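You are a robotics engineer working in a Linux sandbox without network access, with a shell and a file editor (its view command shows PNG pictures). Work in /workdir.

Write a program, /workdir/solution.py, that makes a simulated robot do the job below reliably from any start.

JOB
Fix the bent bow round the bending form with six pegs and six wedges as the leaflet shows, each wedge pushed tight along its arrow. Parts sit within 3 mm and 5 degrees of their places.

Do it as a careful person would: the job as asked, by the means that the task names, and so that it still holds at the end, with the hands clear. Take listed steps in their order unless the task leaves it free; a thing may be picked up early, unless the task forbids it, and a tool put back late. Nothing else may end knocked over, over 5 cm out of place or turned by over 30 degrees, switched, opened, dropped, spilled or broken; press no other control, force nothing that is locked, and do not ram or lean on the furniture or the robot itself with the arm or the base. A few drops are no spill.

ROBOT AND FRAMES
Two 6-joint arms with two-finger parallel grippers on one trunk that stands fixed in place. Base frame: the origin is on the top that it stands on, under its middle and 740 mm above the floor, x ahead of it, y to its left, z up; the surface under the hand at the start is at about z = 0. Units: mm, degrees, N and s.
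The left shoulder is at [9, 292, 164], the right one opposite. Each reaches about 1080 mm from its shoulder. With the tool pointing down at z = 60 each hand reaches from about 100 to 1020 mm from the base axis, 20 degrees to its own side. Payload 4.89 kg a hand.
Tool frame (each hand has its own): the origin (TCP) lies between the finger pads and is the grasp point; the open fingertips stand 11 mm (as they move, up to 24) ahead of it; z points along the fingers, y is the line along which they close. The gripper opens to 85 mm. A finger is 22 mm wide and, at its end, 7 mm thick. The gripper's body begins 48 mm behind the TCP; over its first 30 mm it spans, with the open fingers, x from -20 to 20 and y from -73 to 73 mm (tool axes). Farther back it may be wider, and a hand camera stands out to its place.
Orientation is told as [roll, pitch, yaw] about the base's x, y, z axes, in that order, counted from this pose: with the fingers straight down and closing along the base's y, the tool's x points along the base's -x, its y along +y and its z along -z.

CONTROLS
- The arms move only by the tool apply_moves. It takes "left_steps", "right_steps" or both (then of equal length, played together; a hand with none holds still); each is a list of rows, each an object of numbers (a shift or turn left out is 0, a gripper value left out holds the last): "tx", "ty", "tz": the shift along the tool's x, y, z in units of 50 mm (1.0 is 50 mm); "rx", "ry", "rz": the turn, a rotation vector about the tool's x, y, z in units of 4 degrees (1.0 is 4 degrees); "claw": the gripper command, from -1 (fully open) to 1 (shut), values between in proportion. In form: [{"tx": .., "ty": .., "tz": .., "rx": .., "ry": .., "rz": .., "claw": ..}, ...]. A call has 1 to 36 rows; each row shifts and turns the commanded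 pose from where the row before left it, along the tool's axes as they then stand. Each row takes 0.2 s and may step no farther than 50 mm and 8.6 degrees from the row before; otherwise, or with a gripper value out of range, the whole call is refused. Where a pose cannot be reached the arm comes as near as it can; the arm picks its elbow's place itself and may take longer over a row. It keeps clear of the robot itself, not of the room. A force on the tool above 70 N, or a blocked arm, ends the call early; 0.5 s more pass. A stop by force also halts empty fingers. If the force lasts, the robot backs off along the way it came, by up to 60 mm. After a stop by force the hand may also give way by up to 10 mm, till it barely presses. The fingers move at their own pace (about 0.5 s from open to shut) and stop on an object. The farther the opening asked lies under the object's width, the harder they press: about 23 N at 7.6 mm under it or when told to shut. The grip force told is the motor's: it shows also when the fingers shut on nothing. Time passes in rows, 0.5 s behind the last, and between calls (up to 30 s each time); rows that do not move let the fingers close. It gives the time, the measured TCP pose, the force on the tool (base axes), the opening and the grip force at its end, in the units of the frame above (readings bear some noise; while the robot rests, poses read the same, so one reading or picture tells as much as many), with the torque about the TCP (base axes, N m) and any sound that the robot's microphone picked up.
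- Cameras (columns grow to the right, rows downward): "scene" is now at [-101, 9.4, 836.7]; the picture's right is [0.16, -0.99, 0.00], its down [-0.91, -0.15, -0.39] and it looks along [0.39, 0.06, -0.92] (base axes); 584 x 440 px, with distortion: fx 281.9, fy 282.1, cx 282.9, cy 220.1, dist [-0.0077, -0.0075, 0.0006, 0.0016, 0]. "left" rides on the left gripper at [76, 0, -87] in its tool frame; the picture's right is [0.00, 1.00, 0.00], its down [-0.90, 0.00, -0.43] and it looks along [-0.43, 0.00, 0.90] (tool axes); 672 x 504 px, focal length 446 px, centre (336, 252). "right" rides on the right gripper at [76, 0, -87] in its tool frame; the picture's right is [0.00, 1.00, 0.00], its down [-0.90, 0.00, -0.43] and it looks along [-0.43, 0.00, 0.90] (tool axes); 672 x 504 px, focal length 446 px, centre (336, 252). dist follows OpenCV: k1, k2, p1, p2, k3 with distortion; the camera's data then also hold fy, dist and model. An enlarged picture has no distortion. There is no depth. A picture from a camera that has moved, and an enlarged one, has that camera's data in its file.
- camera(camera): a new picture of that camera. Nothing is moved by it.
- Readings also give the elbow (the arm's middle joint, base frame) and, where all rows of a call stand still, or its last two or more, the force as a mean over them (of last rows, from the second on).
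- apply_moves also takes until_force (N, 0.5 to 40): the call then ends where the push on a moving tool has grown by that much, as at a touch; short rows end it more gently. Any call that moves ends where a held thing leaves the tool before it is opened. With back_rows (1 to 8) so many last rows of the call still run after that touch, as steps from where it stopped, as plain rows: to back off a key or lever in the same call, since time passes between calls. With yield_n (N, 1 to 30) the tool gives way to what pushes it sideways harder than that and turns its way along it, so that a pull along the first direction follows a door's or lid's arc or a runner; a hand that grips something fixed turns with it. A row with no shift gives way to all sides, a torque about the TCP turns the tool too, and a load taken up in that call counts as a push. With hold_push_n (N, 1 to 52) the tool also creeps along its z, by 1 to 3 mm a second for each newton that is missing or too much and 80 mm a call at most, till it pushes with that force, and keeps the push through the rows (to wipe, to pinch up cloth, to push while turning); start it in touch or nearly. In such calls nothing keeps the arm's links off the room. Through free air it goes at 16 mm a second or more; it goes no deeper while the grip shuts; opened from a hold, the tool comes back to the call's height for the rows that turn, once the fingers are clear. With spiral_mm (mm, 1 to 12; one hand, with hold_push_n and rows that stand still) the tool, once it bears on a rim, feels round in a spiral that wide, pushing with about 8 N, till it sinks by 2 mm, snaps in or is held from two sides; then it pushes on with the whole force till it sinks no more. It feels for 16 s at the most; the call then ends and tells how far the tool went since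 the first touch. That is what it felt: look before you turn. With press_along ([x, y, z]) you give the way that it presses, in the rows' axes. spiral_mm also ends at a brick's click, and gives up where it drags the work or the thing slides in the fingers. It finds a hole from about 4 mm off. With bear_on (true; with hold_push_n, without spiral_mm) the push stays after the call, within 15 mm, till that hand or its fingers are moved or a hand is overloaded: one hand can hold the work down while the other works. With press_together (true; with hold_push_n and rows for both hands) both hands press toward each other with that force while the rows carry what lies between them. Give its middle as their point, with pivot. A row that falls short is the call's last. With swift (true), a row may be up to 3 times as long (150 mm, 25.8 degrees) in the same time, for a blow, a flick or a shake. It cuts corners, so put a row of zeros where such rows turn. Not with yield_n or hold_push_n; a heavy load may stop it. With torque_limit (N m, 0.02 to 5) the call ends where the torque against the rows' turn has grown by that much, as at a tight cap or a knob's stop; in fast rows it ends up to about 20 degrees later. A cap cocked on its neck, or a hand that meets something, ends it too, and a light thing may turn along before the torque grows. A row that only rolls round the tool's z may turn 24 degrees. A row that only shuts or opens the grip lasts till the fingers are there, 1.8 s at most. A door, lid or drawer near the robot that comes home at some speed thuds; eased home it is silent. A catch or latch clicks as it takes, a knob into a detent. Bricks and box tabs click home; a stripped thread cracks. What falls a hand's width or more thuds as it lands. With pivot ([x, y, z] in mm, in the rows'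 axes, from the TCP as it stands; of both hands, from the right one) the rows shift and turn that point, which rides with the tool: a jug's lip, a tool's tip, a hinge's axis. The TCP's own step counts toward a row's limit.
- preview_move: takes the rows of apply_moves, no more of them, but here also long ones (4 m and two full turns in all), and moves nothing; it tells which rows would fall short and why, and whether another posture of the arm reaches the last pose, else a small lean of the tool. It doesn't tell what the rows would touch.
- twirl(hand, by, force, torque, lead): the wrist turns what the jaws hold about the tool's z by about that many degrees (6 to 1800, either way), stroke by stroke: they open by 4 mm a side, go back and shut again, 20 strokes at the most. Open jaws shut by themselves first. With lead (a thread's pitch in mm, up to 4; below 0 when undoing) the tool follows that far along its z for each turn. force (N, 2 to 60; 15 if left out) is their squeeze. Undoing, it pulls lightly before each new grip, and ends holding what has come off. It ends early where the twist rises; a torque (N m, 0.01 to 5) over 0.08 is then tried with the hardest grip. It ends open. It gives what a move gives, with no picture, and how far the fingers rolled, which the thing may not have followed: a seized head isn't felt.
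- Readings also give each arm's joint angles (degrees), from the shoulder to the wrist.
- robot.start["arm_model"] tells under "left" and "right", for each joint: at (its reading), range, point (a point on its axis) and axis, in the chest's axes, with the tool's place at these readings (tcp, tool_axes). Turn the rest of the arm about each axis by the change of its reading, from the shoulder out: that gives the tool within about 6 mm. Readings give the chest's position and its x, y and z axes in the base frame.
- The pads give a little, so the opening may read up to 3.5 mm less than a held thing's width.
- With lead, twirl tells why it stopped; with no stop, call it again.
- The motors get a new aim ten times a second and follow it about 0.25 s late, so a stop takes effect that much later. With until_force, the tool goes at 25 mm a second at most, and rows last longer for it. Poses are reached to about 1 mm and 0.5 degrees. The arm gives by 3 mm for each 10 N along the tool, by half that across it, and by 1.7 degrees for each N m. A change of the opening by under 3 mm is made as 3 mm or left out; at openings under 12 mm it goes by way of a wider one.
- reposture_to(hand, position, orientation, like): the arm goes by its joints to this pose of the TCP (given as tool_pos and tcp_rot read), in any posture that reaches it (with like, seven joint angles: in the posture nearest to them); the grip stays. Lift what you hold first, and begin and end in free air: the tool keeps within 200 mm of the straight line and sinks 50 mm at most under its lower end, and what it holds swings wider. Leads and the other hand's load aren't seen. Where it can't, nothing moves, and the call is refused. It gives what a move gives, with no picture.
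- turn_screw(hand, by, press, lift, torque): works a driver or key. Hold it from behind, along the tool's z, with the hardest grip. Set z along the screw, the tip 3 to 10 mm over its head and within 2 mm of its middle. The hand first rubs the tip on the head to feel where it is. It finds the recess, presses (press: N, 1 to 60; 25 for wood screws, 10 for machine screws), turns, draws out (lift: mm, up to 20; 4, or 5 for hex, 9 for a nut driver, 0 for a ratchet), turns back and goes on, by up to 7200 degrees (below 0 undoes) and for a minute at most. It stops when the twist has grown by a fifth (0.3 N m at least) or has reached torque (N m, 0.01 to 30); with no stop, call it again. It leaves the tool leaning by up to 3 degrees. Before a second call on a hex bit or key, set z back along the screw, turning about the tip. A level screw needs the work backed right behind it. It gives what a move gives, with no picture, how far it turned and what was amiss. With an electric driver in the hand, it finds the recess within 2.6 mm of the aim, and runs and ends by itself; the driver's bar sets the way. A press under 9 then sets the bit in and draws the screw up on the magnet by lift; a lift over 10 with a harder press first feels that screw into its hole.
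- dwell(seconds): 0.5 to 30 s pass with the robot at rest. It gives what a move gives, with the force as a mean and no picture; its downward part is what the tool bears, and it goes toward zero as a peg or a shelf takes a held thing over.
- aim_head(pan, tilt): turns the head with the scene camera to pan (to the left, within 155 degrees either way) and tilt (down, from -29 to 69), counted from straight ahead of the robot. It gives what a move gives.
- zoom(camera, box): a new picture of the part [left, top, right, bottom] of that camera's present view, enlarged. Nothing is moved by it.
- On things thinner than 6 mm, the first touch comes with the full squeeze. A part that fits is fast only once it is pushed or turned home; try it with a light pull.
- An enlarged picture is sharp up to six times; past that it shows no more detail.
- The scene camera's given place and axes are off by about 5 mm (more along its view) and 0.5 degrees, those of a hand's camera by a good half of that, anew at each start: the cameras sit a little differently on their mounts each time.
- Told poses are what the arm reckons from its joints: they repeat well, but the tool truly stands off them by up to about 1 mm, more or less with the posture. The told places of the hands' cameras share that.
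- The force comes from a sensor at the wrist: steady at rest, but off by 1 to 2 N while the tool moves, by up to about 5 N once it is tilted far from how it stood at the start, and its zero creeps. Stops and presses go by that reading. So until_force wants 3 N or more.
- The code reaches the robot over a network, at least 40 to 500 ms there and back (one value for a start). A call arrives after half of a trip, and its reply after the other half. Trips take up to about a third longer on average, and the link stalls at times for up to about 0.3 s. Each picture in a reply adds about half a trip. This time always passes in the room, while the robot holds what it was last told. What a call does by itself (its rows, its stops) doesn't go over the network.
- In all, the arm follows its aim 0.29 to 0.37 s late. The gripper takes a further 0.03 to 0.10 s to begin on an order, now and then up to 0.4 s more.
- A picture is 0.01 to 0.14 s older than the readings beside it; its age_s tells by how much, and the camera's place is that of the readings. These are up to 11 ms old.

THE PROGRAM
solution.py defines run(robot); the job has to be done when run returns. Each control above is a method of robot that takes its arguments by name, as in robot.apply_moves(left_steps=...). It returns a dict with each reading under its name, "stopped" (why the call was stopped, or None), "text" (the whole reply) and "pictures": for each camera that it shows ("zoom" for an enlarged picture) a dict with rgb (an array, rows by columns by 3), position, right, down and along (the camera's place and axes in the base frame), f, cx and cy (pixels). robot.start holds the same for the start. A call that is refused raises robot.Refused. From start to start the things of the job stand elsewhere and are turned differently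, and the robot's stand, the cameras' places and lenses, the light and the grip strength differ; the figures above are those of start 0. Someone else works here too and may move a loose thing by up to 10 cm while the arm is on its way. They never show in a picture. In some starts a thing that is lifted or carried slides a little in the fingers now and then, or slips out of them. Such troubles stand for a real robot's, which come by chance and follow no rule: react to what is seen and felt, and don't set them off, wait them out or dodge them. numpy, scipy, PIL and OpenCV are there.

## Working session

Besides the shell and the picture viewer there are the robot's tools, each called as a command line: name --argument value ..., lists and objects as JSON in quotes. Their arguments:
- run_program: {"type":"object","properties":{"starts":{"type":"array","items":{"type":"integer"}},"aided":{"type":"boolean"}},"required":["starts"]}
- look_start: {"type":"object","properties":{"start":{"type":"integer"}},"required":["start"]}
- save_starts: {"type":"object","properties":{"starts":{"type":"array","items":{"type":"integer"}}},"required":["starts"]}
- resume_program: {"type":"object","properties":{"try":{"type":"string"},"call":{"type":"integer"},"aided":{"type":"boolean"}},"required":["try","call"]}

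Start 0 reads:
t: 0.0
left_tool_pos: [554.7, 79.6, 309.1]
left_tcp_rot: [0.0, 0.0, 0.0]
left_ft_force: [0.0, 0.0, 0.0]
left_ft_torque: [0.0, 0.0, 0.0]
left_gripper_width: 85.3
left_gripper_force: 0.0
left_joint angles: [21.7, 12.9, 0.0, 81.1, 93.9, 90.0, 21.7]
left_elbow: [144.9, 379.1, 578.0]
right_tool_pos: [470.1, -436.6, 273.3]
right_tcp_rot: [-0.1, -0.1, 0.2]
right_ft_force: [0.0, 0.0, 0.0]
right_ft_torque: [0.0, 0.0, 0.0]
right_gripper_width: 85.3
right_gripper_force: 0.0
right_joint angles: [-21.4, -13.6, 0.0, 112.7, 99.3, 90.1, -21.6]
right_elbow: [-30.1, -377.1, 576.9]
chest position: [0.1, 0.1, 163.9]
chest axes: [[1.0, 0.0004, 0.0], [-0.0004, 1.0, 0.0], [0.0, 0.0, 1.0]]
head pan, tilt: [9.2, 66.9]
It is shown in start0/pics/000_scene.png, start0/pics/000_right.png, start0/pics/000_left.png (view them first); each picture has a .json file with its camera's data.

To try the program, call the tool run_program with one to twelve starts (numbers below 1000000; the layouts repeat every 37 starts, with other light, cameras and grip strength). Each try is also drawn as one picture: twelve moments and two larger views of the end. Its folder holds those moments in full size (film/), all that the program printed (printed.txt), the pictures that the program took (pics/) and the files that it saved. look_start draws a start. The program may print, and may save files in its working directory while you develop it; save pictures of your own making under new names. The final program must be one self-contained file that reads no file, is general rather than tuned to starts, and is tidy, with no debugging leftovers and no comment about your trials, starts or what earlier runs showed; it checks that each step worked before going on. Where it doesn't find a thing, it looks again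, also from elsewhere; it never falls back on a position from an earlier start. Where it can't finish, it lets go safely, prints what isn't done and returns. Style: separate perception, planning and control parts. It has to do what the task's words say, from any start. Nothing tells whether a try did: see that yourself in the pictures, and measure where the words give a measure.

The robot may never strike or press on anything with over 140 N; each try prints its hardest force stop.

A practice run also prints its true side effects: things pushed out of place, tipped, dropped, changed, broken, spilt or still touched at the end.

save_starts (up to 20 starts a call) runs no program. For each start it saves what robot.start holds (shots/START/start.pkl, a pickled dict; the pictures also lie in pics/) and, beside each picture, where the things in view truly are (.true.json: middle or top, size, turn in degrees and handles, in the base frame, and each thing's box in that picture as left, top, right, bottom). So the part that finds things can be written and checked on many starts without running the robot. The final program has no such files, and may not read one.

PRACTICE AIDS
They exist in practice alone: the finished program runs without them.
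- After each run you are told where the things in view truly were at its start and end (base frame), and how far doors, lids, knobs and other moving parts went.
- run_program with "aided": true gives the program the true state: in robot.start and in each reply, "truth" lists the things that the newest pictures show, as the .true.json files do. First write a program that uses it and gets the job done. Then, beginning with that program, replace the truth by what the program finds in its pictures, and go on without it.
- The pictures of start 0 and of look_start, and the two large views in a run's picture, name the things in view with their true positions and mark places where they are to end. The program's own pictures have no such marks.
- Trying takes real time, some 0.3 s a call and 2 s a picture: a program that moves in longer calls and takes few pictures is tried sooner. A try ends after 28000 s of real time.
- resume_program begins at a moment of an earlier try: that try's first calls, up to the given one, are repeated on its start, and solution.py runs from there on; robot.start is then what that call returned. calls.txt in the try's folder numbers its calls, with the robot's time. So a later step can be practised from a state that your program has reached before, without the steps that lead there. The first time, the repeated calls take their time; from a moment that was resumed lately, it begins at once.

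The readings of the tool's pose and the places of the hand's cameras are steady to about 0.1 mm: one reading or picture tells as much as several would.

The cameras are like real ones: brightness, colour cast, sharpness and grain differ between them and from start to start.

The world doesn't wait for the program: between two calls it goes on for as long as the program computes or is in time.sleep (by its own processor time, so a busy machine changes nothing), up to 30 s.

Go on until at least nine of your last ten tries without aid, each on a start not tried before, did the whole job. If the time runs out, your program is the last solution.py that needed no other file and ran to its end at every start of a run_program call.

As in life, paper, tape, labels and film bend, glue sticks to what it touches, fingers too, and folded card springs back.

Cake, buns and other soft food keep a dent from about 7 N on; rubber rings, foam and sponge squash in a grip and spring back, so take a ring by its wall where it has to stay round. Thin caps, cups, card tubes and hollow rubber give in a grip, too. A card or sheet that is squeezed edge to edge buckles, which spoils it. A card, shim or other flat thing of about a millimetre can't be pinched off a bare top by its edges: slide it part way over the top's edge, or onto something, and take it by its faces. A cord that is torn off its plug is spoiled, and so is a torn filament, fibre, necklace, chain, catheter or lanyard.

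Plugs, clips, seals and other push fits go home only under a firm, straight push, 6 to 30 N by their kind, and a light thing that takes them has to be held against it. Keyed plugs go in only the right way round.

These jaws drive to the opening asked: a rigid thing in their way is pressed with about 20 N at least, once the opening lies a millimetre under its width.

```bash
cd /workdir; ls -laR . | head -50; for f in start0/pics/*.json; do echo $f; cat $f; echo; done; nproc; free -g; python3 -c "import cv2, numpy, scipy; print(cv2.__version__, numpy.__version__, scipy.__version__)"
```

```text
.:
total 16
drwxr-xr-x  4 agent agent 4096 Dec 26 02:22 .
drwxr-xr-x 22 root  root  4096 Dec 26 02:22 ..
drwxr-xr-x  2 agent agent 4096 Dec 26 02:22 pics
drwxr-xr-x  3 agent agent 4096 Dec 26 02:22 start0

./pics:
total 8
drwxr-xr-x 2 agent agent 4096 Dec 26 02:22 .
drwxr-xr-x 4 agent agent 4096 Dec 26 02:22 ..

./start0:
total 12
drwxr-xr-x 3 agent agent 4096 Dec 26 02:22 .
drwxr-xr-x 4 agent agent 4096 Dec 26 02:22 ..
drwxr-xr-x 2 agent agent 4096 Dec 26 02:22 pics

./start0/pics:
total 1236
drwxr-xr-x 2 agent agent   4096 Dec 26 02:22 .
drwxr-xr-x 3 agent agent   4096 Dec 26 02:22 ..
-rw-r--r-- 1 agent agent    189 Jan  1  1970 000_left.json
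-rw-r--r-- 1 agent agent 423220 Jan  1  1970 000_left.png
-rw-r--r-- 1 agent agent    194 Jan  1  1970 000_right.json
-rw-r--r-- 1 agent agent 440825 Jan  1  1970 000_right.png
-rw-r--r-- 1 agent agent    273 Jan  1  1970 000_scene.json
-rw-r--r-- 1 agent agent 376181 Jan  1  1970 000_scene.png
start0/pics/000_left.json
{"position": [478.5, 79.2, 395.7], "right": [-0.0014, 1.0, 0.0014], "down": [0.9033, 0.0006, 0.429], "along": [0.429, 0.0019, -0.9033], "f": 446.0, "cx": 336.0, "cy": 252.0, "age_s": 0.038}
start0/pics/000_right.json
{"position": [393.0, -436.6, 360.4], "right": [-0.0041, 1.0, -0.0012], "down": [0.9022, 0.0043, 0.4313], "along": [0.4313, 0.0007, -0.9022], "f": 446.0, "cx": 336.0, "cy": 252.0, "age_s": 0.047}
start0/pics/000_scene.json
{"position": [-101.0, 9.4, 836.7], "right": [0.1595, -0.9872, 0.0], "down": [-0.9082, -0.1467, -0.3921], "along": [0.3871, 0.0625, -0.9199], "f": 281.9, "cx": 282.9, "cy": 220.1, "fy": 282.1, "dist": [-0.0077, -0.0075, 0.0006, 0.0016, 0], "model": "radial", "age_s": 0.033}
2
               total        used        free      shared  buff/cache   available
Mem:               3           0           3           0           0           3
Swap:              0           0           0
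4.12.0 2.3.5 1.16.1
```

View /workdir/start0/pics/000_scene.png

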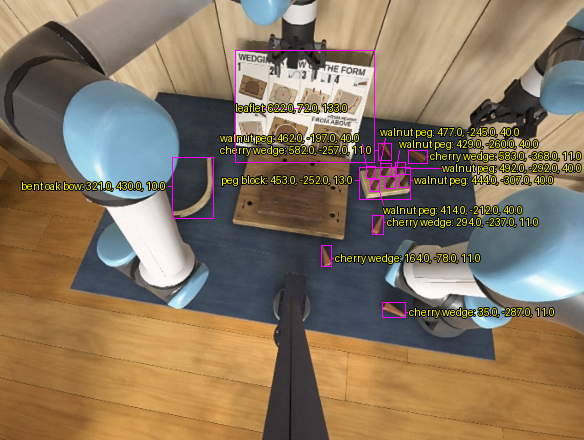

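View /workdir/start0/pics/000_left.png

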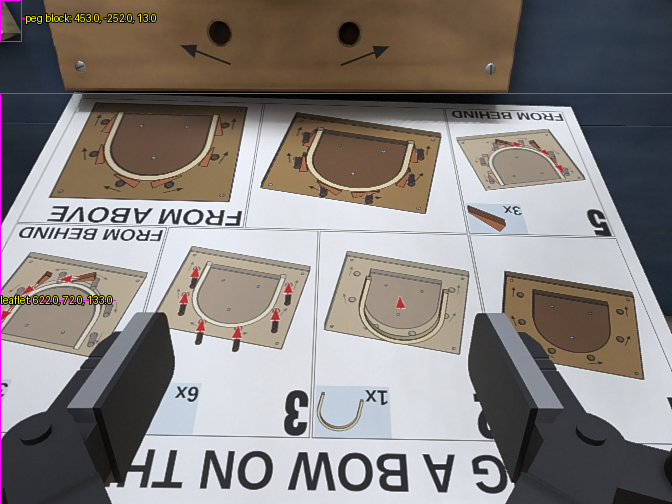

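View /workdir/start0/pics/000_right.png

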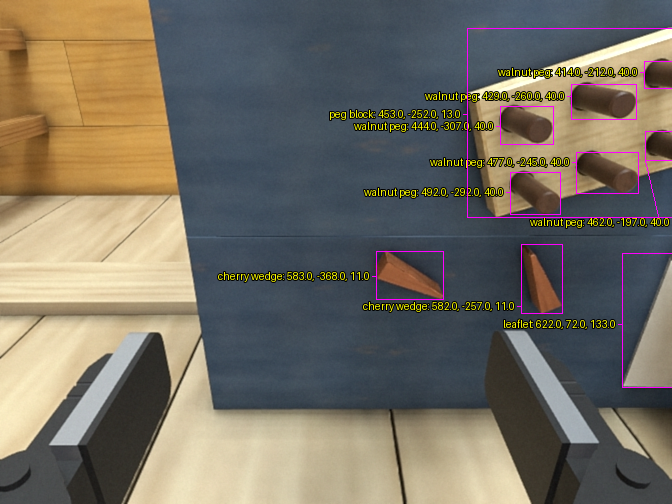

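save_starts --starts '[0,1,2,3,4,5,6,7,8,9,10,11,12,13,14,15,16,17,18,19]'

```text
shots/0: start.pkl, pics/000_scene.true.json, pics/000_right.true.json, pics/000_left.true.json
shots/1: start.pkl, pics/000_scene.true.json, pics/000_right.true.json, pics/000_left.true.json
shots/2: start.pkl, pics/000_scene.true.json, pics/000_right.true.json, pics/000_left.true.json
shots/3: start.pkl, pics/000_scene.true.json, pics/000_right.true.json, pics/000_left.true.json
shots/4: start.pkl, pics/000_scene.true.json, pics/000_right.true.json, pics/000_left.true.json
shots/5: start.pkl, pics/000_scene.true.json, pics/000_right.true.json, pics/000_left.true.json
shots/6: start.pkl, pics/000_scene.true.json, pics/000_right.true.json, pics/000_left.true.json
shots/7: start.pkl, pics/000_scene.true.json, pics/000_right.true.json, pics/000_left.true.json
shots/8: start.pkl, pics/000_scene.true.json, pics/000_right.true.json, pics/000_left.true.json
shots/9: start.pkl, pics/000_scene.true.json, pics/000_right.true.json, pics/000_left.true.json
shots/10: start.pkl, pics/000_scene.true.json, pics/000_right.true.json, pics/000_left.true.json
shots/11: start.pkl, pics/000_scene.true.json, pics/000_right.true.json, pics/000_left.true.json
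shots/12: start.pkl, pics/000_scene.true.json, pics/000_right.true.json, pics/000_left.true.json
shots/13: start.pkl, pics/000_scene.true.json, pics/000_right.true.json, pics/000_left.true.json
shots/14: start.pkl, pics/000_scene.true.json, pics/000_right.true.json, pics/000_left.true.json
shots/15: start.pkl, pics/000_scene.true.json, pics/000_right.true.json, pics/000_left.true.json
shots/16: start.pkl, pics/000_scene.true.json, pics/000_right.true.json, pics/000_left.true.json
shots/17: start.pkl, pics/000_scene.true.json, pics/000_right.true.json, pics/000_left.true.json
shots/18: start.pkl, pics/000_scene.true.json, pics/000_right.true.json, pics/000_left.true.json
shots/19: start.pkl, pics/000_scene.true.json, pics/000_right.true.json, pics/000_left.true.json
```

look_start --start 1

```text
t: 0.0
left_tool_pos: [553.3, 92.5, 305.4]
left_tcp_rot: [0.0, 0.0, 0.0]
left_ft_force: [0.0, 0.0, 0.0]
left_ft_torque: [0.0, 0.0, 0.0]
left_gripper_width: 85.2
left_gripper_force: 0.1
left_joint angles: [20.5, 11.7, 0.0, 83.1, 94.8, 90.0, 20.5]
left_elbow: [137.9, 382.9, 579.9]
right_tool_pos: [625.9, -455.9, 343.0]
right_tcp_rot: [-0.1, 0.0, 0.0]
right_ft_force: [0.0, 0.0, 0.0]
right_ft_torque: [0.0, 0.0, 0.0]
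right_gripper_width: 85.2
right_gripper_force: 0.0
right_joint angles: [-17.2, 8.0, 0.0, 82.0, 90.0, 90.1, -17.3]
right_elbow: [118.0, -431.2, 584.9]
chest position: [-0.1, 0.1, 164.0]
chest axes: [[1.0, 0.0, 0.0], [0.0, 1.0, 0.0], [0.0, 0.0, 1.0]]
head pan, tilt: [4.2, 62.9]
pictures: runs/002_start1/pics/000_scene.png, runs/002_start1/pics/000_right.png, runs/002_start1/pics/000_left.png
```

```bash
cd /workdir; ls shots/0 shots/0/pics runs/*; cat shots/0/pics/000_scene.true.json; echo; python3 -c "
import pickle
s=pickle.load(open('shots/0/start.pkl','rb'))
for k,v in s.items():
    if k=='pictures':
        for c,p in v.items(): print(c,{a:(b if a!='rgb' else b.shape) for a,b in p.items()})
    else: print(k,v)
"
```

```text
runs/002_start1:
pics

shots/0:
pics
start.pkl

shots/0/pics:
000_left.json
000_left.png
000_left.true.json
000_right.json
000_right.png
000_right.true.json
000_scene.json
000_scene.png
000_scene.true.json
{"time_s": 0.0, "things": [{"name": "bent oak bow", "centre": [321.0, 430.0, 10.0], "size": [228.0, 209.0, 20.0], "yaw": 107.0, "tilt": 0, "foot_top_z": [0.0, 20.0], "box": [172, 157, 213, 218]}, {"name": "walnut peg", "centre": [414.0, -212.0, 40.0], "size": [16.0, 16.0, 68.0], "yaw": -72.0, "tilt": 0, "foot_top_z": [6.0, 74.0], "box": [370, 179, 379, 191]}, {"name": "cherry wedge", "centre": [35.0, -287.0, 11.0], "size": [60.0, 18.0, 22.0], "yaw": -110.0, "tilt": 0, "foot_top_z": [0.0, 22.0], "box": [382, 302, 405, 317]}, {"name": "walnut peg", "centre": [429.0, -260.0, 40.0], "size": [16.0, 16.0, 68.0], "yaw": -72.0, "tilt": 0, "foot_top_z": [6.0, 74.0], "box": [385, 176, 395, 188]}, {"name": "cherry wedge", "centre": [294.0, -237.0, 11.0], "size": [60.0, 18.0, 22.0], "yaw": -19.0, "tilt": 0, "foot_top_z": [0.0, 22.0], "box": [372, 215, 383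, 234]}, {"name": "walnut peg", "centre": [444.0, -307.0, 40.0], "size": [16.0, 16.0, 68.0], "yaw": -72.0, "tilt": 0, "foot_top_z": [6.0, 74.0], "box": [399, 174, 410, 187]}, {"name": "cherry wedge", "centre": [582.0, -257.0, 11.0], "size": [60.0, 18.0, 22.0], "yaw": -153.0, "tilt": 0, "foot_top_z": [0.0, 22.0], "box": [378, 143, 391, 160]}, {"name": "walnut peg", "centre": [462.0, -197.0, 40.0], "size": [16.0, 16.0, 68.0], "yaw": -72.0, "tilt": 0, "foot_top_z": [6.0, 74.0], "box": [366, 166, 375, 178]}, {"name": "cherry wedge", "centre": [583.0, -368.0, 11.0], "size": [60.0, 18.0, 22.0], "yaw": 63.0, "tilt": 0, "foot_top_z": [0.0, 22.0], "box": [408, 150, 427, 163]}, {"name": "walnut peg", "centre": [477.0, -245.0, 40.0], "size": [16.0, 16.0, 68.0], "yaw": -72.0, "tilt": 0, "foot_top_z": [6.0, 74.0], "box": [380, 163, 391, 176]}, {"name": "cherry wedge", "centre": [164.0, -78.0, 11.0], "size": [60.0, 18.0, 22.0], "yaw": 24.0, "tilt": 0, "foot_top_z": [0.0, 22.0], "box": [321, 245, 331, 266]}, {"name": "walnut peg", "centre": [492.0, -292.0, 40.0], "size": [16.0, 16.0, 68.0], "yaw": -72.0, "tilt": 0, "foot_top_z": [6.0, 74.0], "box": [395, 162, 405, 174]}, {"name": "leaflet", "centre": [622.0, 72.0, 133.0], "size": [420.0, 193.0, 265.0], "yaw": -91.0, "tilt": 0, "foot_top_z": [0.0, 265.0], "box": [235, 50, 374, 162]}, {"name": "peg block", "centre": [453.0, -252.0, 13.0], "size": [145.0, 95.0, 26.0], "yaw": -72.0, "tilt": 0, "foot_top_z": [0.0, 26.0], "box": [359, 167, 410, 199]}]}
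stopped None
text t: 0.0
left_tool_pos: [554.7, 79.6, 309.1]
left_tcp_rot: [0.0, 0.0, 0.0]
left_ft_force: [0.0, 0.0, 0.0]
left_ft_torque: [0.0, 0.0, 0.0]
left_gripper_width: 85.3
left_gripper_force: 0.0
left_joint angles: [21.7, 12.9, 0.0, 81.1, 93.9, 90.0, 21.7]
left_elbow: [144.9, 379.1, 578.0]
right_tool_pos: [470.1, -436.6, 273.3]
right_tcp_rot: [-0.1, -0.1, 0.2]
right_ft_force: [0.0, 0.0, 0.0]
right_ft_torque: [0.0, 0.0, 0.0]
right_gripper_width: 85.3
right_gripper_force: 0.0
right_joint angles: [-21.4, -13.6, 0.0, 112.7, 99.3, 90.1, -21.6]
right_elbow: [-30.1, -377.1, 576.9]
chest position: [0.1, 0.1, 163.9]
chest axes: [[1.0, 0.0004, 0.0], [-0.0004, 1.0, 0.0], [0.0, 0.0, 1.0]]
head pan, tilt: [9.2, 66.9]
t 0.0
left_tool_pos [554.7, 79.6, 309.1]
left_tcp_rot [0.0, 0.0, 0.0]
left_ft_force [0.0, 0.0, 0.0]
left_ft_torque [0.0, 0.0, 0.0]
left_gripper_width 85.3
left_gripper_force 0.0
left_joint angles [21.7, 12.9, 0.0, 81.1, 93.9, 90.0, 21.7]
left_elbow [144.9, 379.1, 578.0]
right_tool_pos [470.1, -436.6, 273.3]
right_tcp_rot [-0.1, -0.1, 0.2]
right_ft_force [0.0, 0.0, 0.0]
right_ft_torque [0.0, 0.0, 0.0]
right_gripper_width 85.3
right_gripper_force 0.0
right_joint angles [-21.4, -13.6, 0.0, 112.7, 99.3, 90.1, -21.6]
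right_elbow [-30.1, -377.1, 576.9]
chest position [0.1, 0.1, 163.9]
chest axes [[1.0, 0.0004, 0.0], [-0.0004, 1.0, 0.0], [0.0, 0.0, 1.0]]
head pan, tilt [9.2, 66.9]
scene {'position': array([-101. ,    9.4,  836.7]), 'right': array([ 0.1595, -0.9872,  0.    ]), 'down': array([-0.9082, -0.1467, -0.3921]), 'along': array([ 0.3871,  0.0625, -0.9199]), 'f': 281.9, 'cx': 282.9, 'cy': 220.1, 'fy': 282.1, 'dist': array([-0.0077, -0.0075,  0.0006,  0.0016,  0.    ]), 'model': 'radial', 'age_s': 0.033, 'rgb': (440, 584, 3)}
right {'position': array([ 393. , -436.6,  360.4]), 'right': array([-0.0041,  1.    , -0.0012]), 'down': array([0.9022, 0.0043, 0.4313]), 'along': array([ 4.313e-01,  7.000e-04, -9.022e-01]), 'f': 446.0, 'cx': 336.0, 'cy': 252.0, 'age_s': 0.047, 'rgb': (504, 672, 3)}
left {'position': array([478.5,  79.2, 395.7]), 'right': array([-0.0014,  1.    ,  0.0014]), 'down': array([9.033e-01, 6.000e-04, 4.290e-01]), 'along': array([ 0.429 ,  0.0019, -0.9033]), 'f': 446.0, 'cx': 336.0, 'cy': 252.0, 'age_s': 0.038, 'rgb': (504, 672, 3)}
arm_model {'left': {'at': [21.68, 12.89, 0.0, 81.11, 93.94, 90.03, 21.69], 'range': [[-170.0, 170.0], [-95.0, 112.0], [0.0, 0.0], [2.0, 164.0], [-66.0, 273.0], [-170.0, 170.0], [-175.0, 175.0]], 'point': [[60.0, 420.0, 0.0], [9.0, 291.8, 0.0], [9.0, 291.8, 0.0], [145.5, 378.5, 414.3], [508.9, 234.0, 387.0], [462.0, 116.0, 387.0], [554.9, 79.1, 286.9]], 'axis': [[0.0, 0.0, -1.0], [0.3694, 0.9293, 0.0], [0.0, 0.0, 0.0], [0.3694, 0.9293, 0.0], [-0.3694, -0.9293, 0.0], [0.9293, -0.3694, -0.001], [0.0008, -0.0008, 1.0]], 'slides': [False, False, False, False, False, False, False], 'tcp': [554.8, 79.3, 144.8], 'tool_axes': [[-1.0, -0.0002, 0.0008], [-0.0002, 1.0, 0.0008], [-0.0008, 0.0008, -1.0]]}, 'right': {'at': [-21.37, -13.59, 0.0, 112.71,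 99.26, 90.05, -21.55], 'range': [[-170.0, 170.0], [-95.0, 112.0], [0.0, 0.0], [2.0, 164.0], [-66.0, 273.0], [-170.0, 170.0], [-175.0, 175.0]], 'point': [[60.0, -420.0, 0.0], [110.3, -291.5, 0.0], [110.3, -291.5, 0.0], [-30.4, -377.1, 413.1], [330.0, -518.1, 351.0], [376.3, -399.9, 351.0], [469.6, -436.5, 251.3]], 'axis': [[0.0, 0.0, 1.0], [0.3644, 0.9312, 0.0], [0.0, 0.0, 0.0], [0.3644, 0.9312, 0.0], [-0.3644, -0.9312, 0.0], [-0.9312, 0.3644, -0.0026], [0.002, -0.0018, -1.0]], 'slides': [False, False, False, False, False, False, False], 'tcp': [469.9, -436.8, 109.2], 'tool_axes': [[-1.0, -0.0032, -0.002], [-0.0032, 1.0, -0.0018], [0.002, -0.0018, -1.0]]}}
```

View /workdir/runs/002_start1/pics/000_scene.png

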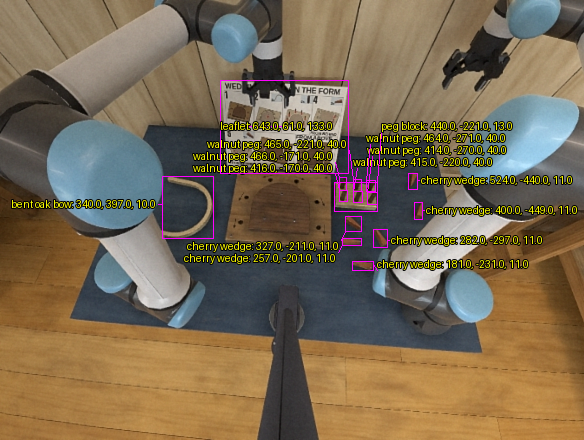

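save_starts --starts '[20,21,22,23,24,25,26,27,28,29,30,31,32,33,34,35,36]'

```text
shots/20: start.pkl, pics/000_scene.true.json, pics/000_right.true.json, pics/000_left.true.json
shots/21: start.pkl, pics/000_scene.true.json, pics/000_right.true.json, pics/000_left.true.json
shots/22: start.pkl, pics/000_scene.true.json, pics/000_right.true.json, pics/000_left.true.json
shots/23: start.pkl, pics/000_scene.true.json, pics/000_right.true.json, pics/000_left.true.json
shots/24: start.pkl, pics/000_scene.true.json, pics/000_right.true.json, pics/000_left.true.json
shots/25: start.pkl, pics/000_scene.true.json, pics/000_right.true.json, pics/000_left.true.json
shots/26: start.pkl, pics/000_scene.true.json, pics/000_right.true.json, pics/000_left.true.json
shots/27: start.pkl, pics/000_scene.true.json, pics/000_right.true.json, pics/000_left.true.json
shots/28: start.pkl, pics/000_scene.true.json, pics/000_right.true.json, pics/000_left.true.json
shots/29: start.pkl, pics/000_scene.true.json, pics/000_right.true.json, pics/000_left.true.json
shots/30: start.pkl, pics/000_scene.true.json, pics/000_right.true.json, pics/000_left.true.json
shots/31: start.pkl, pics/000_scene.true.json, pics/000_right.true.json, pics/000_left.true.json
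shots/32: start.pkl, pics/000_scene.true.json, pics/000_right.true.json, pics/000_left.true.json
shots/33: start.pkl, pics/000_scene.true.json, pics/000_right.true.json, pics/000_left.true.json
shots/34: start.pkl, pics/000_scene.true.json, pics/000_right.true.json, pics/000_left.true.json
shots/35: start.pkl, pics/000_scene.true.json, pics/000_right.true.json, pics/000_left.true.json
shots/36: start.pkl, pics/000_scene.true.json, pics/000_right.true.json, pics/000_left.true.json
```

```bash
cd /workdir; mkdir -p dev; cat > dev/survey.py <<'E'
import json,pickle,numpy as np,cv2
for s in range(37):
    T={}
    st=pickle.load(open(f'shots/{s}/start.pkl','rb'))
    things=[]
    for c in ['scene','left','right']:
        for t in json.load(open(f'shots/{s}/pics/000_{c}.true.json'))['things']:
            if not any(t['name']==u['name'] and t['centre']==u['centre'] for u in things): things.append(t)
    print('==',s,'L',st['left_tool_pos'],st['left_tcp_rot'],'R',st['right_tool_pos'],st['right_tcp_rot'],st['head pan, tilt'])
    for t in things:
        if t['name'] in('walnut peg','cherry wedge'): continue
        print('   ',t['name'],t['centre'],t['size'],t['yaw'])
    print('    wedges',[(int(t['centre'][0]),int(t['centre'][1]),int(t['yaw'])) for t in things if t['name']=='cherry wedge'], set(tuple(t['size']) for t in things if t['name'] in ('cherry wedge','walnut peg')))
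ims=[pickle.load(open(f'shots/{s}/start.pkl','rb'))['pictures']['scene']['rgb'] for s in range(36)]
for k in range(3):
    g=np.vstack([np.hstack([im[:380] for im in ims[k*12+r*3:k*12+r*3+3]]) for r in range(4)])
    cv2.imwrite(f'dev/scenes{k}.png',g[...,::-1])
E
python3 dev/survey.py
```

```text
== 0 L [554.7, 79.6, 309.1] [0.0, 0.0, 0.0] R [470.1, -436.6, 273.3] [-0.1, -0.1, 0.2] [9.2, 66.9]
    bent oak bow [321.0, 430.0, 10.0] [228.0, 209.0, 20.0] 107.0
    leaflet [622.0, 72.0, 133.0] [420.0, 193.0, 265.0] -91.0
    peg block [453.0, -252.0, 13.0] [145.0, 95.0, 26.0] -72.0
    wedges [(35, -287, -110), (294, -237, -19), (582, -257, -153), (583, -368, 63), (164, -78, 24)] {(60.0, 18.0, 22.0), (16.0, 16.0, 68.0)}
== 1 L [553.3, 92.5, 305.4] [0.0, 0.0, 0.0] R [625.9, -455.9, 343.0] [-0.1, 0.0, 0.0] [4.2, 62.9]
    bent oak bow [340.0, 397.0, 10.0] [228.0, 209.0, 20.0] 170.0
    leaflet [643.0, 61.0, 133.0] [420.0, 193.0, 265.0] -90.0
    peg block [440.0, -221.0, 13.0] [145.0, 95.0, 26.0] -91.0
    wedges [(400, -449, -17), (524, -440, 159), (282, -297, 27), (327, -211, -129), (181, -231, 83), (257, -201, -90)] {(60.0, 18.0, 22.0), (16.0, 16.0, 68.0)}
== 2 L [551.2, 105.1, 332.0] [0.0, 0.0, 0.0] R [611.0, -483.4, 300.3] [0.0, 0.0, 0.1] [13.2, 64.0]
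    bent oak bow [305.0, 459.0, 10.0] [228.0, 209.0, 20.0] -147.0
    leaflet [648.0, 45.0, 133.0] [420.0, 193.0, 265.0] -90.0
    peg block [474.0, -306.0, 13.0] [145.0, 95.0, 26.0] -68.0
    wedges [(371, -180, -157), (213, -65, 78), (125, -138, 108), (331, -384, -73), (357, -256, -179), (90, -244, 86)] {(60.0, 18.0, 22.0), (16.0, 16.0, 68.0)}
== 3 L [553.6, 90.1, 347.8] [0.0, 0.0, 0.0] R [606.9, -468.3, 261.7] [0.0, 0.0, 0.0] [8.4, 60.2]
    bent oak bow [317.0, 449.0, 10.0] [228.0, 209.0, 20.0] 100.0
    leaflet [640.0, 54.0, 133.0] [420.0, 193.0, 265.0] -88.0
    peg block [520.0, -255.0, 13.0] [145.0, 95.0, 26.0] -91.0
    wedges [(373, -195, -158), (168, -22, 58), (277, -228, -28), (328, -301, 75), (660, -295, -8)] {(60.0, 18.0, 22.0), (16.0, 16.0, 68.0)}
== 4 L [594.5, 106.9, 268.8] [0.0, 0.1, 0.0] R [576.3, -288.9, 341.0] [0.0, 0.0, 0.1] [10.9, 62.1]
    bent oak bow [358.0, 451.0, 10.0] [228.0, 209.0, 20.0] -74.0
    leaflet [640.0, 125.0, 133.0] [420.0, 193.0, 265.0] -93.0
    peg block [451.0, -221.0, 13.0] [145.0, 95.0, 26.0] -63.0
    wedges [(221, -248, -75), (271, -154, -124), (108, -62, 153), (207, -349, -141), (168, -142, -134), (505, -341, -17)] {(60.0, 18.0, 22.0), (16.0, 16.0, 68.0)}
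== 5 L [474.5, -5.9, 282.5] [0.0, 0.0, 0.0] R [420.8, -433.3, 292.7] [-0.1, 0.0, 0.1] [-11.0, 60.6]
    bent oak bow [367.0, 299.0, 10.0] [228.0, 209.0, 20.0] -79.0
    leaflet [639.0, -52.0, 133.0] [420.0, 193.0, 265.0] -89.0
    peg block [456.0, -366.0, 13.0] [145.0, 95.0, 26.0] -77.0
    wedges [(262, -428, -162), (578, -318, 131), (149, -242, 65), (565, -508, -162), (251, -259, 155)] {(60.0, 18.0, 22.0), (16.0, 16.0, 68.0)}
== 6 L [561.1, -11.3, 335.1] [0.0, -0.1, 0.1] R [535.5, -454.3, 343.0] [0.0, 0.0, 0.0] [9.4, 65.3]
    bent oak bow [329.0, 440.0, 10.0] [228.0, 209.0, 20.0] 160.0
    leaflet [639.0, 96.0, 133.0] [420.0, 193.0, 265.0] -88.0
    peg block [397.0, -268.0, 13.0] [145.0, 95.0, 26.0] -88.0
    wedges [(465, -393, 169), (124, -108, 140), (316, -411, 104), (240, -187, -24), (288, -270, -23), (552, -335, -97)] {(60.0, 18.0, 22.0), (16.0, 16.0, 68.0)}
== 7 L [549.3, 114.4, 305.4] [0.0, 0.0, 0.0] R [592.7, -421.2, 359.9] [-0.1, 0.0, 0.0] [6.2, 63.3]
    bent oak bow [314.0, 415.0, 10.0] [228.0, 209.0, 20.0] -120.0
    leaflet [643.0, 43.0, 133.0] [420.0, 193.0, 265.0] -87.0
    peg block [413.0, -256.0, 13.0] [145.0, 95.0, 26.0] -72.0
    wedges [(162, -195, 102), (315, -405, -77), (457, -406, 30), (144, -26, -128), (299, -219, -2), (583, -240, -19)] {(60.0, 18.0, 22.0), (16.0, 16.0, 68.0)}
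== 8 L [474.8, -4.4, 258.2] [0.0, 0.0, 0.0] R [314.2, -781.6, 309.2] [0.0, 0.1, -0.1] [-11.4, 61.5]
    bent oak bow [249.0, 259.0, 10.0] [228.0, 209.0, 20.0] 85.0
    leaflet [644.0, -52.0, 133.0] [420.0, 193.0, 265.0] -91.0
    peg block [408.0, -335.0, 13.0] [145.0, 95.0, 26.0] -80.0
    wedges [(286, -330, -34), (464, -490, 145), (674, -349, -90), (157, -240, -134), (232, -525, -81)] {(60.0, 18.0, 22.0), (16.0, 16.0, 68.0)}
== 9 L [545.0, 132.7, 329.5] [-0.1, 0.0, 0.0] R [574.6, -401.0, 298.5] [0.0, -0.1, 0.0] [11.6, 62.3]
    bent oak bow [432.0, 464.0, 10.0] [228.0, 209.0, 20.0] -133.0
    leaflet [587.0, 30.0, 133.0] [420.0, 193.0, 265.0] -88.0
    peg block [408.0, -220.0, 13.0] [145.0, 95.0, 26.0] -83.0
    wedges [(181, -223, -13), (248, -123, 25), (273, -260, 133), (535, -271, -63), (78, -57, -72), (247, -347, -40)] {(60.0, 18.0, 22.0), (16.0, 16.0, 68.0)}
== 10 L [560.5, 19.6, 362.1] [0.0, 0.0, 0.0] R [582.0, -425.2, 346.5] [0.0, 0.0, 0.0] [15.6, 65.0]
    bent oak bow [321.0, 478.0, 10.0] [228.0, 209.0, 20.0] -139.0
    leaflet [597.0, 102.0, 133.0] [420.0, 193.0, 265.0] -89.0
    peg block [394.0, -199.0, 13.0] [145.0, 95.0, 26.0] -111.0
    wedges [(251, -160, 62), (527, -226, 16), (255, -361, 73), (128, -132, 118), (262, -246, 44), (366, -388, 2)] {(60.0, 18.0, 22.0), (16.0, 16.0, 68.0)}
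== 11 L [548.6, 118.2, 302.7] [0.0, 0.0, 0.0] R [627.8, -401.1, 302.6] [0.1, 0.0, 0.0] [18.7, 60.4]
    bent oak bow [406.0, 431.0, 10.0] [228.0, 209.0, 20.0] 148.0
    leaflet [641.0, 45.0, 133.0] [420.0, 193.0, 265.0] -90.0
    peg block [455.0, -238.0, 13.0] [145.0, 95.0, 26.0] -97.0
    wedges [(235, -317, 74), (290, -174, -170), (521, -370, -10), (286, -236, 57), (583, -262, 59), (176, -173, -158)] {(60.0, 18.0, 22.0), (16.0, 16.0, 68.0)}
== 12 L [466.3, 90.4, 364.5] [0.0, 0.0, 0.1] R [497.2, -410.2, 293.4] [-0.1, 0.0, 0.1] [8.6, 64.6]
    bent oak bow [335.0, 451.0, 10.0] [228.0, 209.0, 20.0] 155.0
    peg block [431.0, -257.0, 13.0] [145.0, 95.0, 26.0] -111.0
    leaflet [622.0, 16.0, 133.0] [420.0, 193.0, 265.0] -89.0
    wedges [(255, -300, -9), (260, -419, 2), (400, -388, 137), (594, -271, 24)] {(60.0, 18.0, 22.0), (16.0, 16.0, 68.0)}
== 13 L [554.3, 83.6, 331.8] [0.0, 0.0, 0.0] R [589.8, -477.5, 276.7] [0.0, 0.0, 0.0] [0.6, 62.4]
    bent oak bow [288.0, 401.0, 10.0] [228.0, 209.0, 20.0] 123.0
    leaflet [620.0, 56.0, 133.0] [420.0, 193.0, 265.0] -89.0
    peg block [516.0, -261.0, 13.0] [145.0, 95.0, 26.0] -88.0
    wedges [(286, -208, 54), (363, -350, 155), (188, -182, -88), (197, -271, -44), (376, -223, -159)] {(60.0, 18.0, 22.0), (16.0, 16.0, 68.0)}
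== 14 L [552.3, 96.3, 296.6] [0.0, 0.0, 0.0] R [650.1, -419.7, 317.6] [0.1, 0.0, -0.1] [11.1, 59.1]
    bent oak bow [346.0, 435.0, 10.0] [228.0, 209.0, 20.0] -62.0
    leaflet [620.0, 60.0, 133.0] [420.0, 193.0, 265.0] -92.0
    peg block [488.0, -281.0, 13.0] [145.0, 95.0, 26.0] -111.0
    wedges [(284, -227, 145), (358, -350, 96), (199, -182, 21), (144, 39, 159), (303, -431, -91), (167, -20, -178)] {(60.0, 18.0, 22.0), (16.0, 16.0, 68.0)}
== 15 L [547.3, 124.7, 346.1] [0.0, -0.1, 0.1] R [586.0, -439.3, 284.2] [0.1, 0.0, 0.0] [10.1, 63.9]
    bent oak bow [326.0, 449.0, 10.0] [228.0, 209.0, 20.0] 46.0
    leaflet [643.0, 51.0, 133.0] [420.0, 193.0, 265.0] -89.0
    peg block [547.0, -275.0, 13.0] [145.0, 95.0, 26.0] -99.0
    wedges [(176, -117, -79), (272, -219, -120), (285, -320, 139), (143, -204, 88), (365, -382, -58), (438, -205, 146)] {(60.0, 18.0, 22.0), (16.0, 16.0, 68.0)}
== 16 L [541.9, 144.0, 358.2] [0.0, 0.0, 0.0] R [638.5, -342.2, 331.8] [0.0, 0.0, 0.0] [8.6, 65.3]
    bent oak bow [260.0, 467.0, 10.0] [228.0, 209.0, 20.0] -178.0
    leaflet [626.0, 101.0, 133.0] [420.0, 193.0, 265.0] -90.0
    peg block [398.0, -210.0, 13.0] [145.0, 95.0, 26.0] -101.0
    wedges [(214, -113, -10), (286, -171, -3), (495, -246, -111), (516, -366, -139), (150, -163, 180)] {(60.0, 18.0, 22.0), (16.0, 16.0, 68.0)}
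== 17 L [474.3, 26.0, 301.5] [0.0, 0.0, 0.1] R [407.5, -515.2, 331.6] [-0.1, 0.0, 0.1] [-0.9, 62.4]
    bent oak bow [276.0, 312.0, 10.0] [228.0, 209.0, 20.0] -51.0
    leaflet [641.0, -64.0, 133.0] [420.0, 193.0, 265.0] -91.0
    peg block [499.0, -372.0, 13.0] [145.0, 95.0, 26.0] -104.0
    wedges [(338, -566, 39), (177, -174, 109), (414, -512, -129), (286, -284, 141), (342, -344, 164)] {(60.0, 18.0, 22.0), (16.0, 16.0, 68.0)}
== 18 L [559.1, 45.4, 363.2] [0.0, 0.0, 0.0] R [488.5, -434.7, 321.1] [0.0, 0.0, 0.1] [-4.1, 63.6]
    bent oak bow [312.0, 332.0, 10.0] [228.0, 209.0, 20.0] 77.0
    leaflet [590.0, -2.0, 133.0] [420.0, 193.0, 265.0] -90.0
    peg block [478.0, -320.0, 13.0] [145.0, 95.0, 26.0] -112.0
    wedges [(273, -343, 22), (114, -181, 58), (336, -249, 103), (229, -291, -14), (195, -219, -149)] {(60.0, 18.0, 22.0), (16.0, 16.0, 68.0)}
== 19 L [560.8, 12.2, 326.3] [0.0, -0.1, 0.1] R [468.0, -582.6, 343.8] [0.0, 0.0, 0.0] [-0.1, 62.0]
    bent oak bow [339.0, 335.0, 10.0] [228.0, 209.0, 20.0] 106.0
    leaflet [591.0, -5.0, 133.0] [420.0, 193.0, 265.0] -90.0
    peg block [331.0, -323.0, 13.0] [145.0, 95.0, 26.0] -103.0
    wedges [(88, -208, 54), (376, -470, -148), (86, -86, 18), (624, -319, 43)] {(60.0, 18.0, 22.0), (16.0, 16.0, 68.0)}
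== 20 L [546.0, 127.1, 328.7] [0.0, -0.1, -0.1] R [570.0, -414.4, 331.8] [0.0, 0.1, 0.1] [11.3, 64.5]
    bent oak bow [408.0, 396.0, 10.0] [228.0, 209.0, 20.0] -162.0
    leaflet [633.0, 21.0, 133.0] [420.0, 193.0, 265.0] -92.0
    peg block [421.0, -298.0, 13.0] [145.0, 95.0, 26.0] -99.0
    wedges [(309, -195, 177), (222, -254, -179), (123, -35, 14), (503, -435, -12), (235, -366, 143), (520, -350, -57)] {(60.0, 18.0, 22.0), (16.0, 16.0, 68.0)}
== 21 L [616.6, 63.0, 261.3] [0.0, 0.0, 0.0] R [604.8, -493.5, 258.1] [0.1, 0.0, 0.0] [3.9, 65.7]
    bent oak bow [359.0, 375.0, 10.0] [228.0, 209.0, 20.0] 11.0
    leaflet [647.0, 17.0, 133.0] [420.0, 193.0, 265.0] -91.0
    peg block [465.0, -231.0, 13.0] [145.0, 95.0, 26.0] -88.0
    wedges [(90, -91, 63), (313, -384, 57), (447, -456, -63), (581, -335, -80), (298, -241, -77)] {(60.0, 18.0, 22.0), (16.0, 16.0, 68.0)}
== 22 L [474.8, 8.0, 295.4] [0.0, 0.0, 0.1] R [417.4, -446.8, 331.9] [0.0, 0.0, 0.0] [-5.6, 60.9]
    bent oak bow [397.0, 355.0, 10.0] [228.0, 209.0, 20.0] 84.0
    leaflet [624.0, 0.0, 133.0] [420.0, 193.0, 265.0] -90.0
    peg block [467.0, -338.0, 13.0] [145.0, 95.0, 26.0] -95.0
    wedges [(638, -310, -106), (265, -286, 105), (242, -199, -162), (492, -476, 114), (158, -125, -169)] {(60.0, 18.0, 22.0), (16.0, 16.0, 68.0)}
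== 23 L [551.3, 102.5, 327.0] [0.0, 0.0, 0.0] R [570.8, -407.8, 268.4] [0.0, 0.1, 0.1] [4.6, 64.7]
    bent oak bow [372.0, 429.0, 10.0] [228.0, 209.0, 20.0] 91.0
    leaflet [635.0, 38.0, 133.0] [420.0, 193.0, 265.0] -90.0
    peg block [505.0, -281.0, 13.0] [145.0, 95.0, 26.0] -72.0
    wedges [(196, -201, 106), (75, -275, 103), (251, -346, -45), (293, -212, -22), (101, -15, 132), (387, -320, -124)] {(60.0, 18.0, 22.0), (16.0, 16.0, 68.0)}
== 24 L [386.7, -28.4, 353.7] [0.0, 0.1, 0.0] R [538.8, -599.9, 288.5] [0.0, -0.1, 0.0] [1.6, 65.0]
    bent oak bow [249.0, 371.0, 10.0] [228.0, 209.0, 20.0] 100.0
    leaflet [649.0, -25.0, 133.0] [420.0, 193.0, 265.0] -91.0
    peg block [442.0, -309.0, 13.0] [145.0, 95.0, 26.0] -101.0
    wedges [(192, -141, 94), (360, -459, -59), (255, -223, -51), (140, -283, 6)] {(60.0, 18.0, 22.0), (16.0, 16.0, 68.0)}
== 25 L [589.4, 146.5, 326.1] [0.0, -0.1, 0.0] R [505.3, -369.0, 308.4] [0.0, -0.1, 0.0] [10.5, 61.6]
    bent oak bow [469.0, 449.0, 10.0] [228.0, 209.0, 20.0] 41.0
    leaflet [619.0, 55.0, 133.0] [420.0, 193.0, 265.0] -89.0
    peg block [522.0, -292.0, 13.0] [145.0, 95.0, 26.0] -82.0
    wedges [(386, -223, 88), (374, -409, -2), (181, -105, 120), (262, -185, 175), (347, -334, 10), (175, -212, 41)] {(60.0, 18.0, 22.0), (16.0, 16.0, 68.0)}
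== 26 L [560.6, -17.7, 315.5] [0.0, 0.0, 0.1] R [504.2, -429.8, 304.0] [0.0, 0.0, 0.0] [6.9, 64.2]
    bent oak bow [298.0, 418.0, 10.0] [228.0, 209.0, 20.0] 169.0
    leaflet [647.0, 95.0, 133.0] [420.0, 193.0, 265.0] -90.0
    peg block [502.0, -292.0, 13.0] [145.0, 95.0, 26.0] -91.0
    wedges [(321, -187, 164), (389, -259, 86), (455, -432, 154), (229, -354, -165), (165, -213, -21), (239, -441, 180)] {(60.0, 18.0, 22.0), (16.0, 16.0, 68.0)}
== 27 L [544.3, 134.1, 350.2] [0.0, -0.1, 0.0] R [543.1, -326.8, 340.9] [-0.1, 0.0, 0.1] [9.7, 62.0]
    bent oak bow [261.0, 425.0, 10.0] [228.0, 209.0, 20.0] -161.0
    leaflet [588.0, 68.0, 133.0] [420.0, 193.0, 265.0] -90.0
    peg block [353.0, -211.0, 13.0] [145.0, 95.0, 26.0] -73.0
    wedges [(279, -355, -36), (188, -148, 92), (497, -364, 39), (280, -96, -178), (61, -190, 163), (552, -206, -138)] {(60.0, 18.0, 22.0), (16.0, 16.0, 68.0)}
== 28 L [559.4, 35.1, 341.7] [0.0, 0.0, 0.0] R [553.2, -469.1, 312.3] [0.1, 0.0, -0.1] [7.5, 63.9]
    bent oak bow [320.0, 456.0, 10.0] [228.0, 209.0, 20.0] 124.0
    leaflet [618.0, 61.0, 133.0] [420.0, 193.0, 265.0] -89.0
    peg block [530.0, -284.0, 13.0] [145.0, 95.0, 26.0] -70.0
    wedges [(421, -344, -96), (92, -169, -173), (164, -263, -93), (271, -204, -13), (242, -257, -170)] {(60.0, 18.0, 22.0), (16.0, 16.0, 68.0)}
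== 29 L [474.4, -17.5, 298.8] [0.0, 0.0, 0.1] R [506.4, -530.2, 328.6] [0.0, -0.1, 0.0] [-11.2, 62.0]
    bent oak bow [279.0, 260.0, 10.0] [228.0, 209.0, 20.0] -170.0
    leaflet [640.0, -6.0, 133.0] [420.0, 193.0, 265.0] -90.0
    peg block [528.0, -373.0, 13.0] [145.0, 95.0, 26.0] -92.0
    wedges [(389, -430, -129), (353, -328, 127), (123, -191, -178), (426, -544, 26)] {(60.0, 18.0, 22.0), (16.0, 16.0, 68.0)}
== 30 L [545.5, 130.8, 363.4] [0.0, 0.0, 0.0] R [507.7, -334.3, 365.5] [0.0, 0.0, 0.0] [4.2, 61.6]
    bent oak bow [330.0, 428.0, 10.0] [228.0, 209.0, 20.0] -139.0
    leaflet [632.0, 139.0, 133.0] [420.0, 193.0, 265.0] -88.0
    peg block [480.0, -283.0, 13.0] [145.0, 95.0, 26.0] -87.0
    wedges [(125, -267, -140), (377, -488, 41), (312, -244, 108), (232, -262, 123), (297, -151, 160), (138, -169, -160)] {(60.0, 18.0, 22.0), (16.0, 16.0, 68.0)}
== 31 L [546.3, 129.0, 267.1] [0.0, 0.0, 0.0] R [576.8, -418.0, 285.2] [0.0, 0.0, 0.0] [0.5, 63.3]
    bent oak bow [392.0, 398.0, 10.0] [228.0, 209.0, 20.0] 90.0
    leaflet [624.0, 78.0, 133.0] [420.0, 193.0, 265.0] -86.0
    peg block [437.0, -229.0, 13.0] [145.0, 95.0, 26.0] -83.0
    wedges [(145, 24, 65), (160, -137, -81), (227, -172, -165), (554, -335, 31), (256, -419, -142), (361, -391, -26)] {(60.0, 18.0, 22.0), (16.0, 16.0, 68.0)}
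== 32 L [552.8, 93.9, 263.1] [0.0, 0.0, 0.0] R [518.2, -437.7, 334.8] [0.0, 0.0, 0.0] [7.4, 66.9]
    bent oak bow [345.0, 408.0, 10.0] [228.0, 209.0, 20.0] -149.0
    leaflet [639.0, 103.0, 133.0] [420.0, 193.0, 265.0] -90.0
    peg block [487.0, -275.0, 13.0] [145.0, 95.0, 26.0] -67.0
    wedges [(283, -304, -35), (306, -211, 80), (368, -335, 29), (336, -406, 158), (71, -251, -4), (128, -137, -23)] {(60.0, 18.0, 22.0), (16.0, 16.0, 68.0)}
== 33 L [635.2, 139.9, 265.1] [0.0, 0.1, 0.2] R [541.0, -396.4, 287.6] [-0.1, 0.0, 0.1] [2.5, 62.8]
    bent oak bow [409.0, 465.0, 10.0] [228.0, 209.0, 20.0] -167.0
    leaflet [637.0, 36.0, 133.0] [420.0, 193.0, 265.0] -88.0
    peg block [470.0, -285.0, 13.0] [145.0, 95.0, 26.0] -76.0
    wedges [(338, -270, -12), (262, -296, -137), (363, -334, 112), (285, -426, -91), (243, -166, 38)] {(60.0, 18.0, 22.0), (16.0, 16.0, 68.0)}
== 34 L [554.3, 85.2, 338.9] [0.0, 0.0, 0.0] R [444.8, -341.9, 267.0] [0.0, 0.0, 0.0] [3.3, 65.5]
    bent oak bow [407.0, 476.0, 10.0] [228.0, 209.0, 20.0] -11.0
    leaflet [548.0, 67.0, 133.0] [420.0, 193.0, 265.0] -90.0
    peg block [352.0, -242.0, 13.0] [145.0, 95.0, 26.0] -93.0
    wedges [(148, -185, -67), (241, -403, -90), (41, -250, 77), (217, -141, 96), (260, -157, -88), (239, -316, -3)] {(60.0, 18.0, 22.0), (16.0, 16.0, 68.0)}
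== 35 L [553.9, 88.6, 299.8] [0.0, 0.0, 0.0] R [543.8, -345.0, 324.9] [0.0, 0.0, 0.0] [4.4, 63.0]
    bent oak bow [468.0, 453.0, 10.0] [228.0, 209.0, 20.0] 42.0
    leaflet [632.0, 56.0, 133.0] [420.0, 193.0, 265.0] -91.0
    peg block [495.0, -273.0, 13.0] [145.0, 95.0, 26.0] -76.0
    wedges [(274, -409, -170), (309, -262, 34), (386, -160, 32), (165, -6, -51), (99, -210, -116), (252, -161, 178)] {(60.0, 18.0, 22.0), (16.0, 16.0, 68.0)}
== 36 L [561.1, -0.2, 328.6] [0.0, 0.0, 0.0] R [492.5, -519.9, 337.3] [0.0, 0.0, 0.0] [5.4, 65.3]
    bent oak bow [381.0, 467.0, 10.0] [228.0, 209.0, 20.0] -123.0
    leaflet [645.0, 79.0, 133.0] [420.0, 193.0, 265.0] -88.0
    peg block [464.0, -268.0, 13.0] [145.0, 95.0, 26.0] -97.0
    wedges [(88, -254, -79), (288, -291, -54), (304, -184, 153), (157, -56, 136), (308, -377, 133)] {(60.0, 18.0, 22.0), (16.0, 16.0, 68.0)}
```

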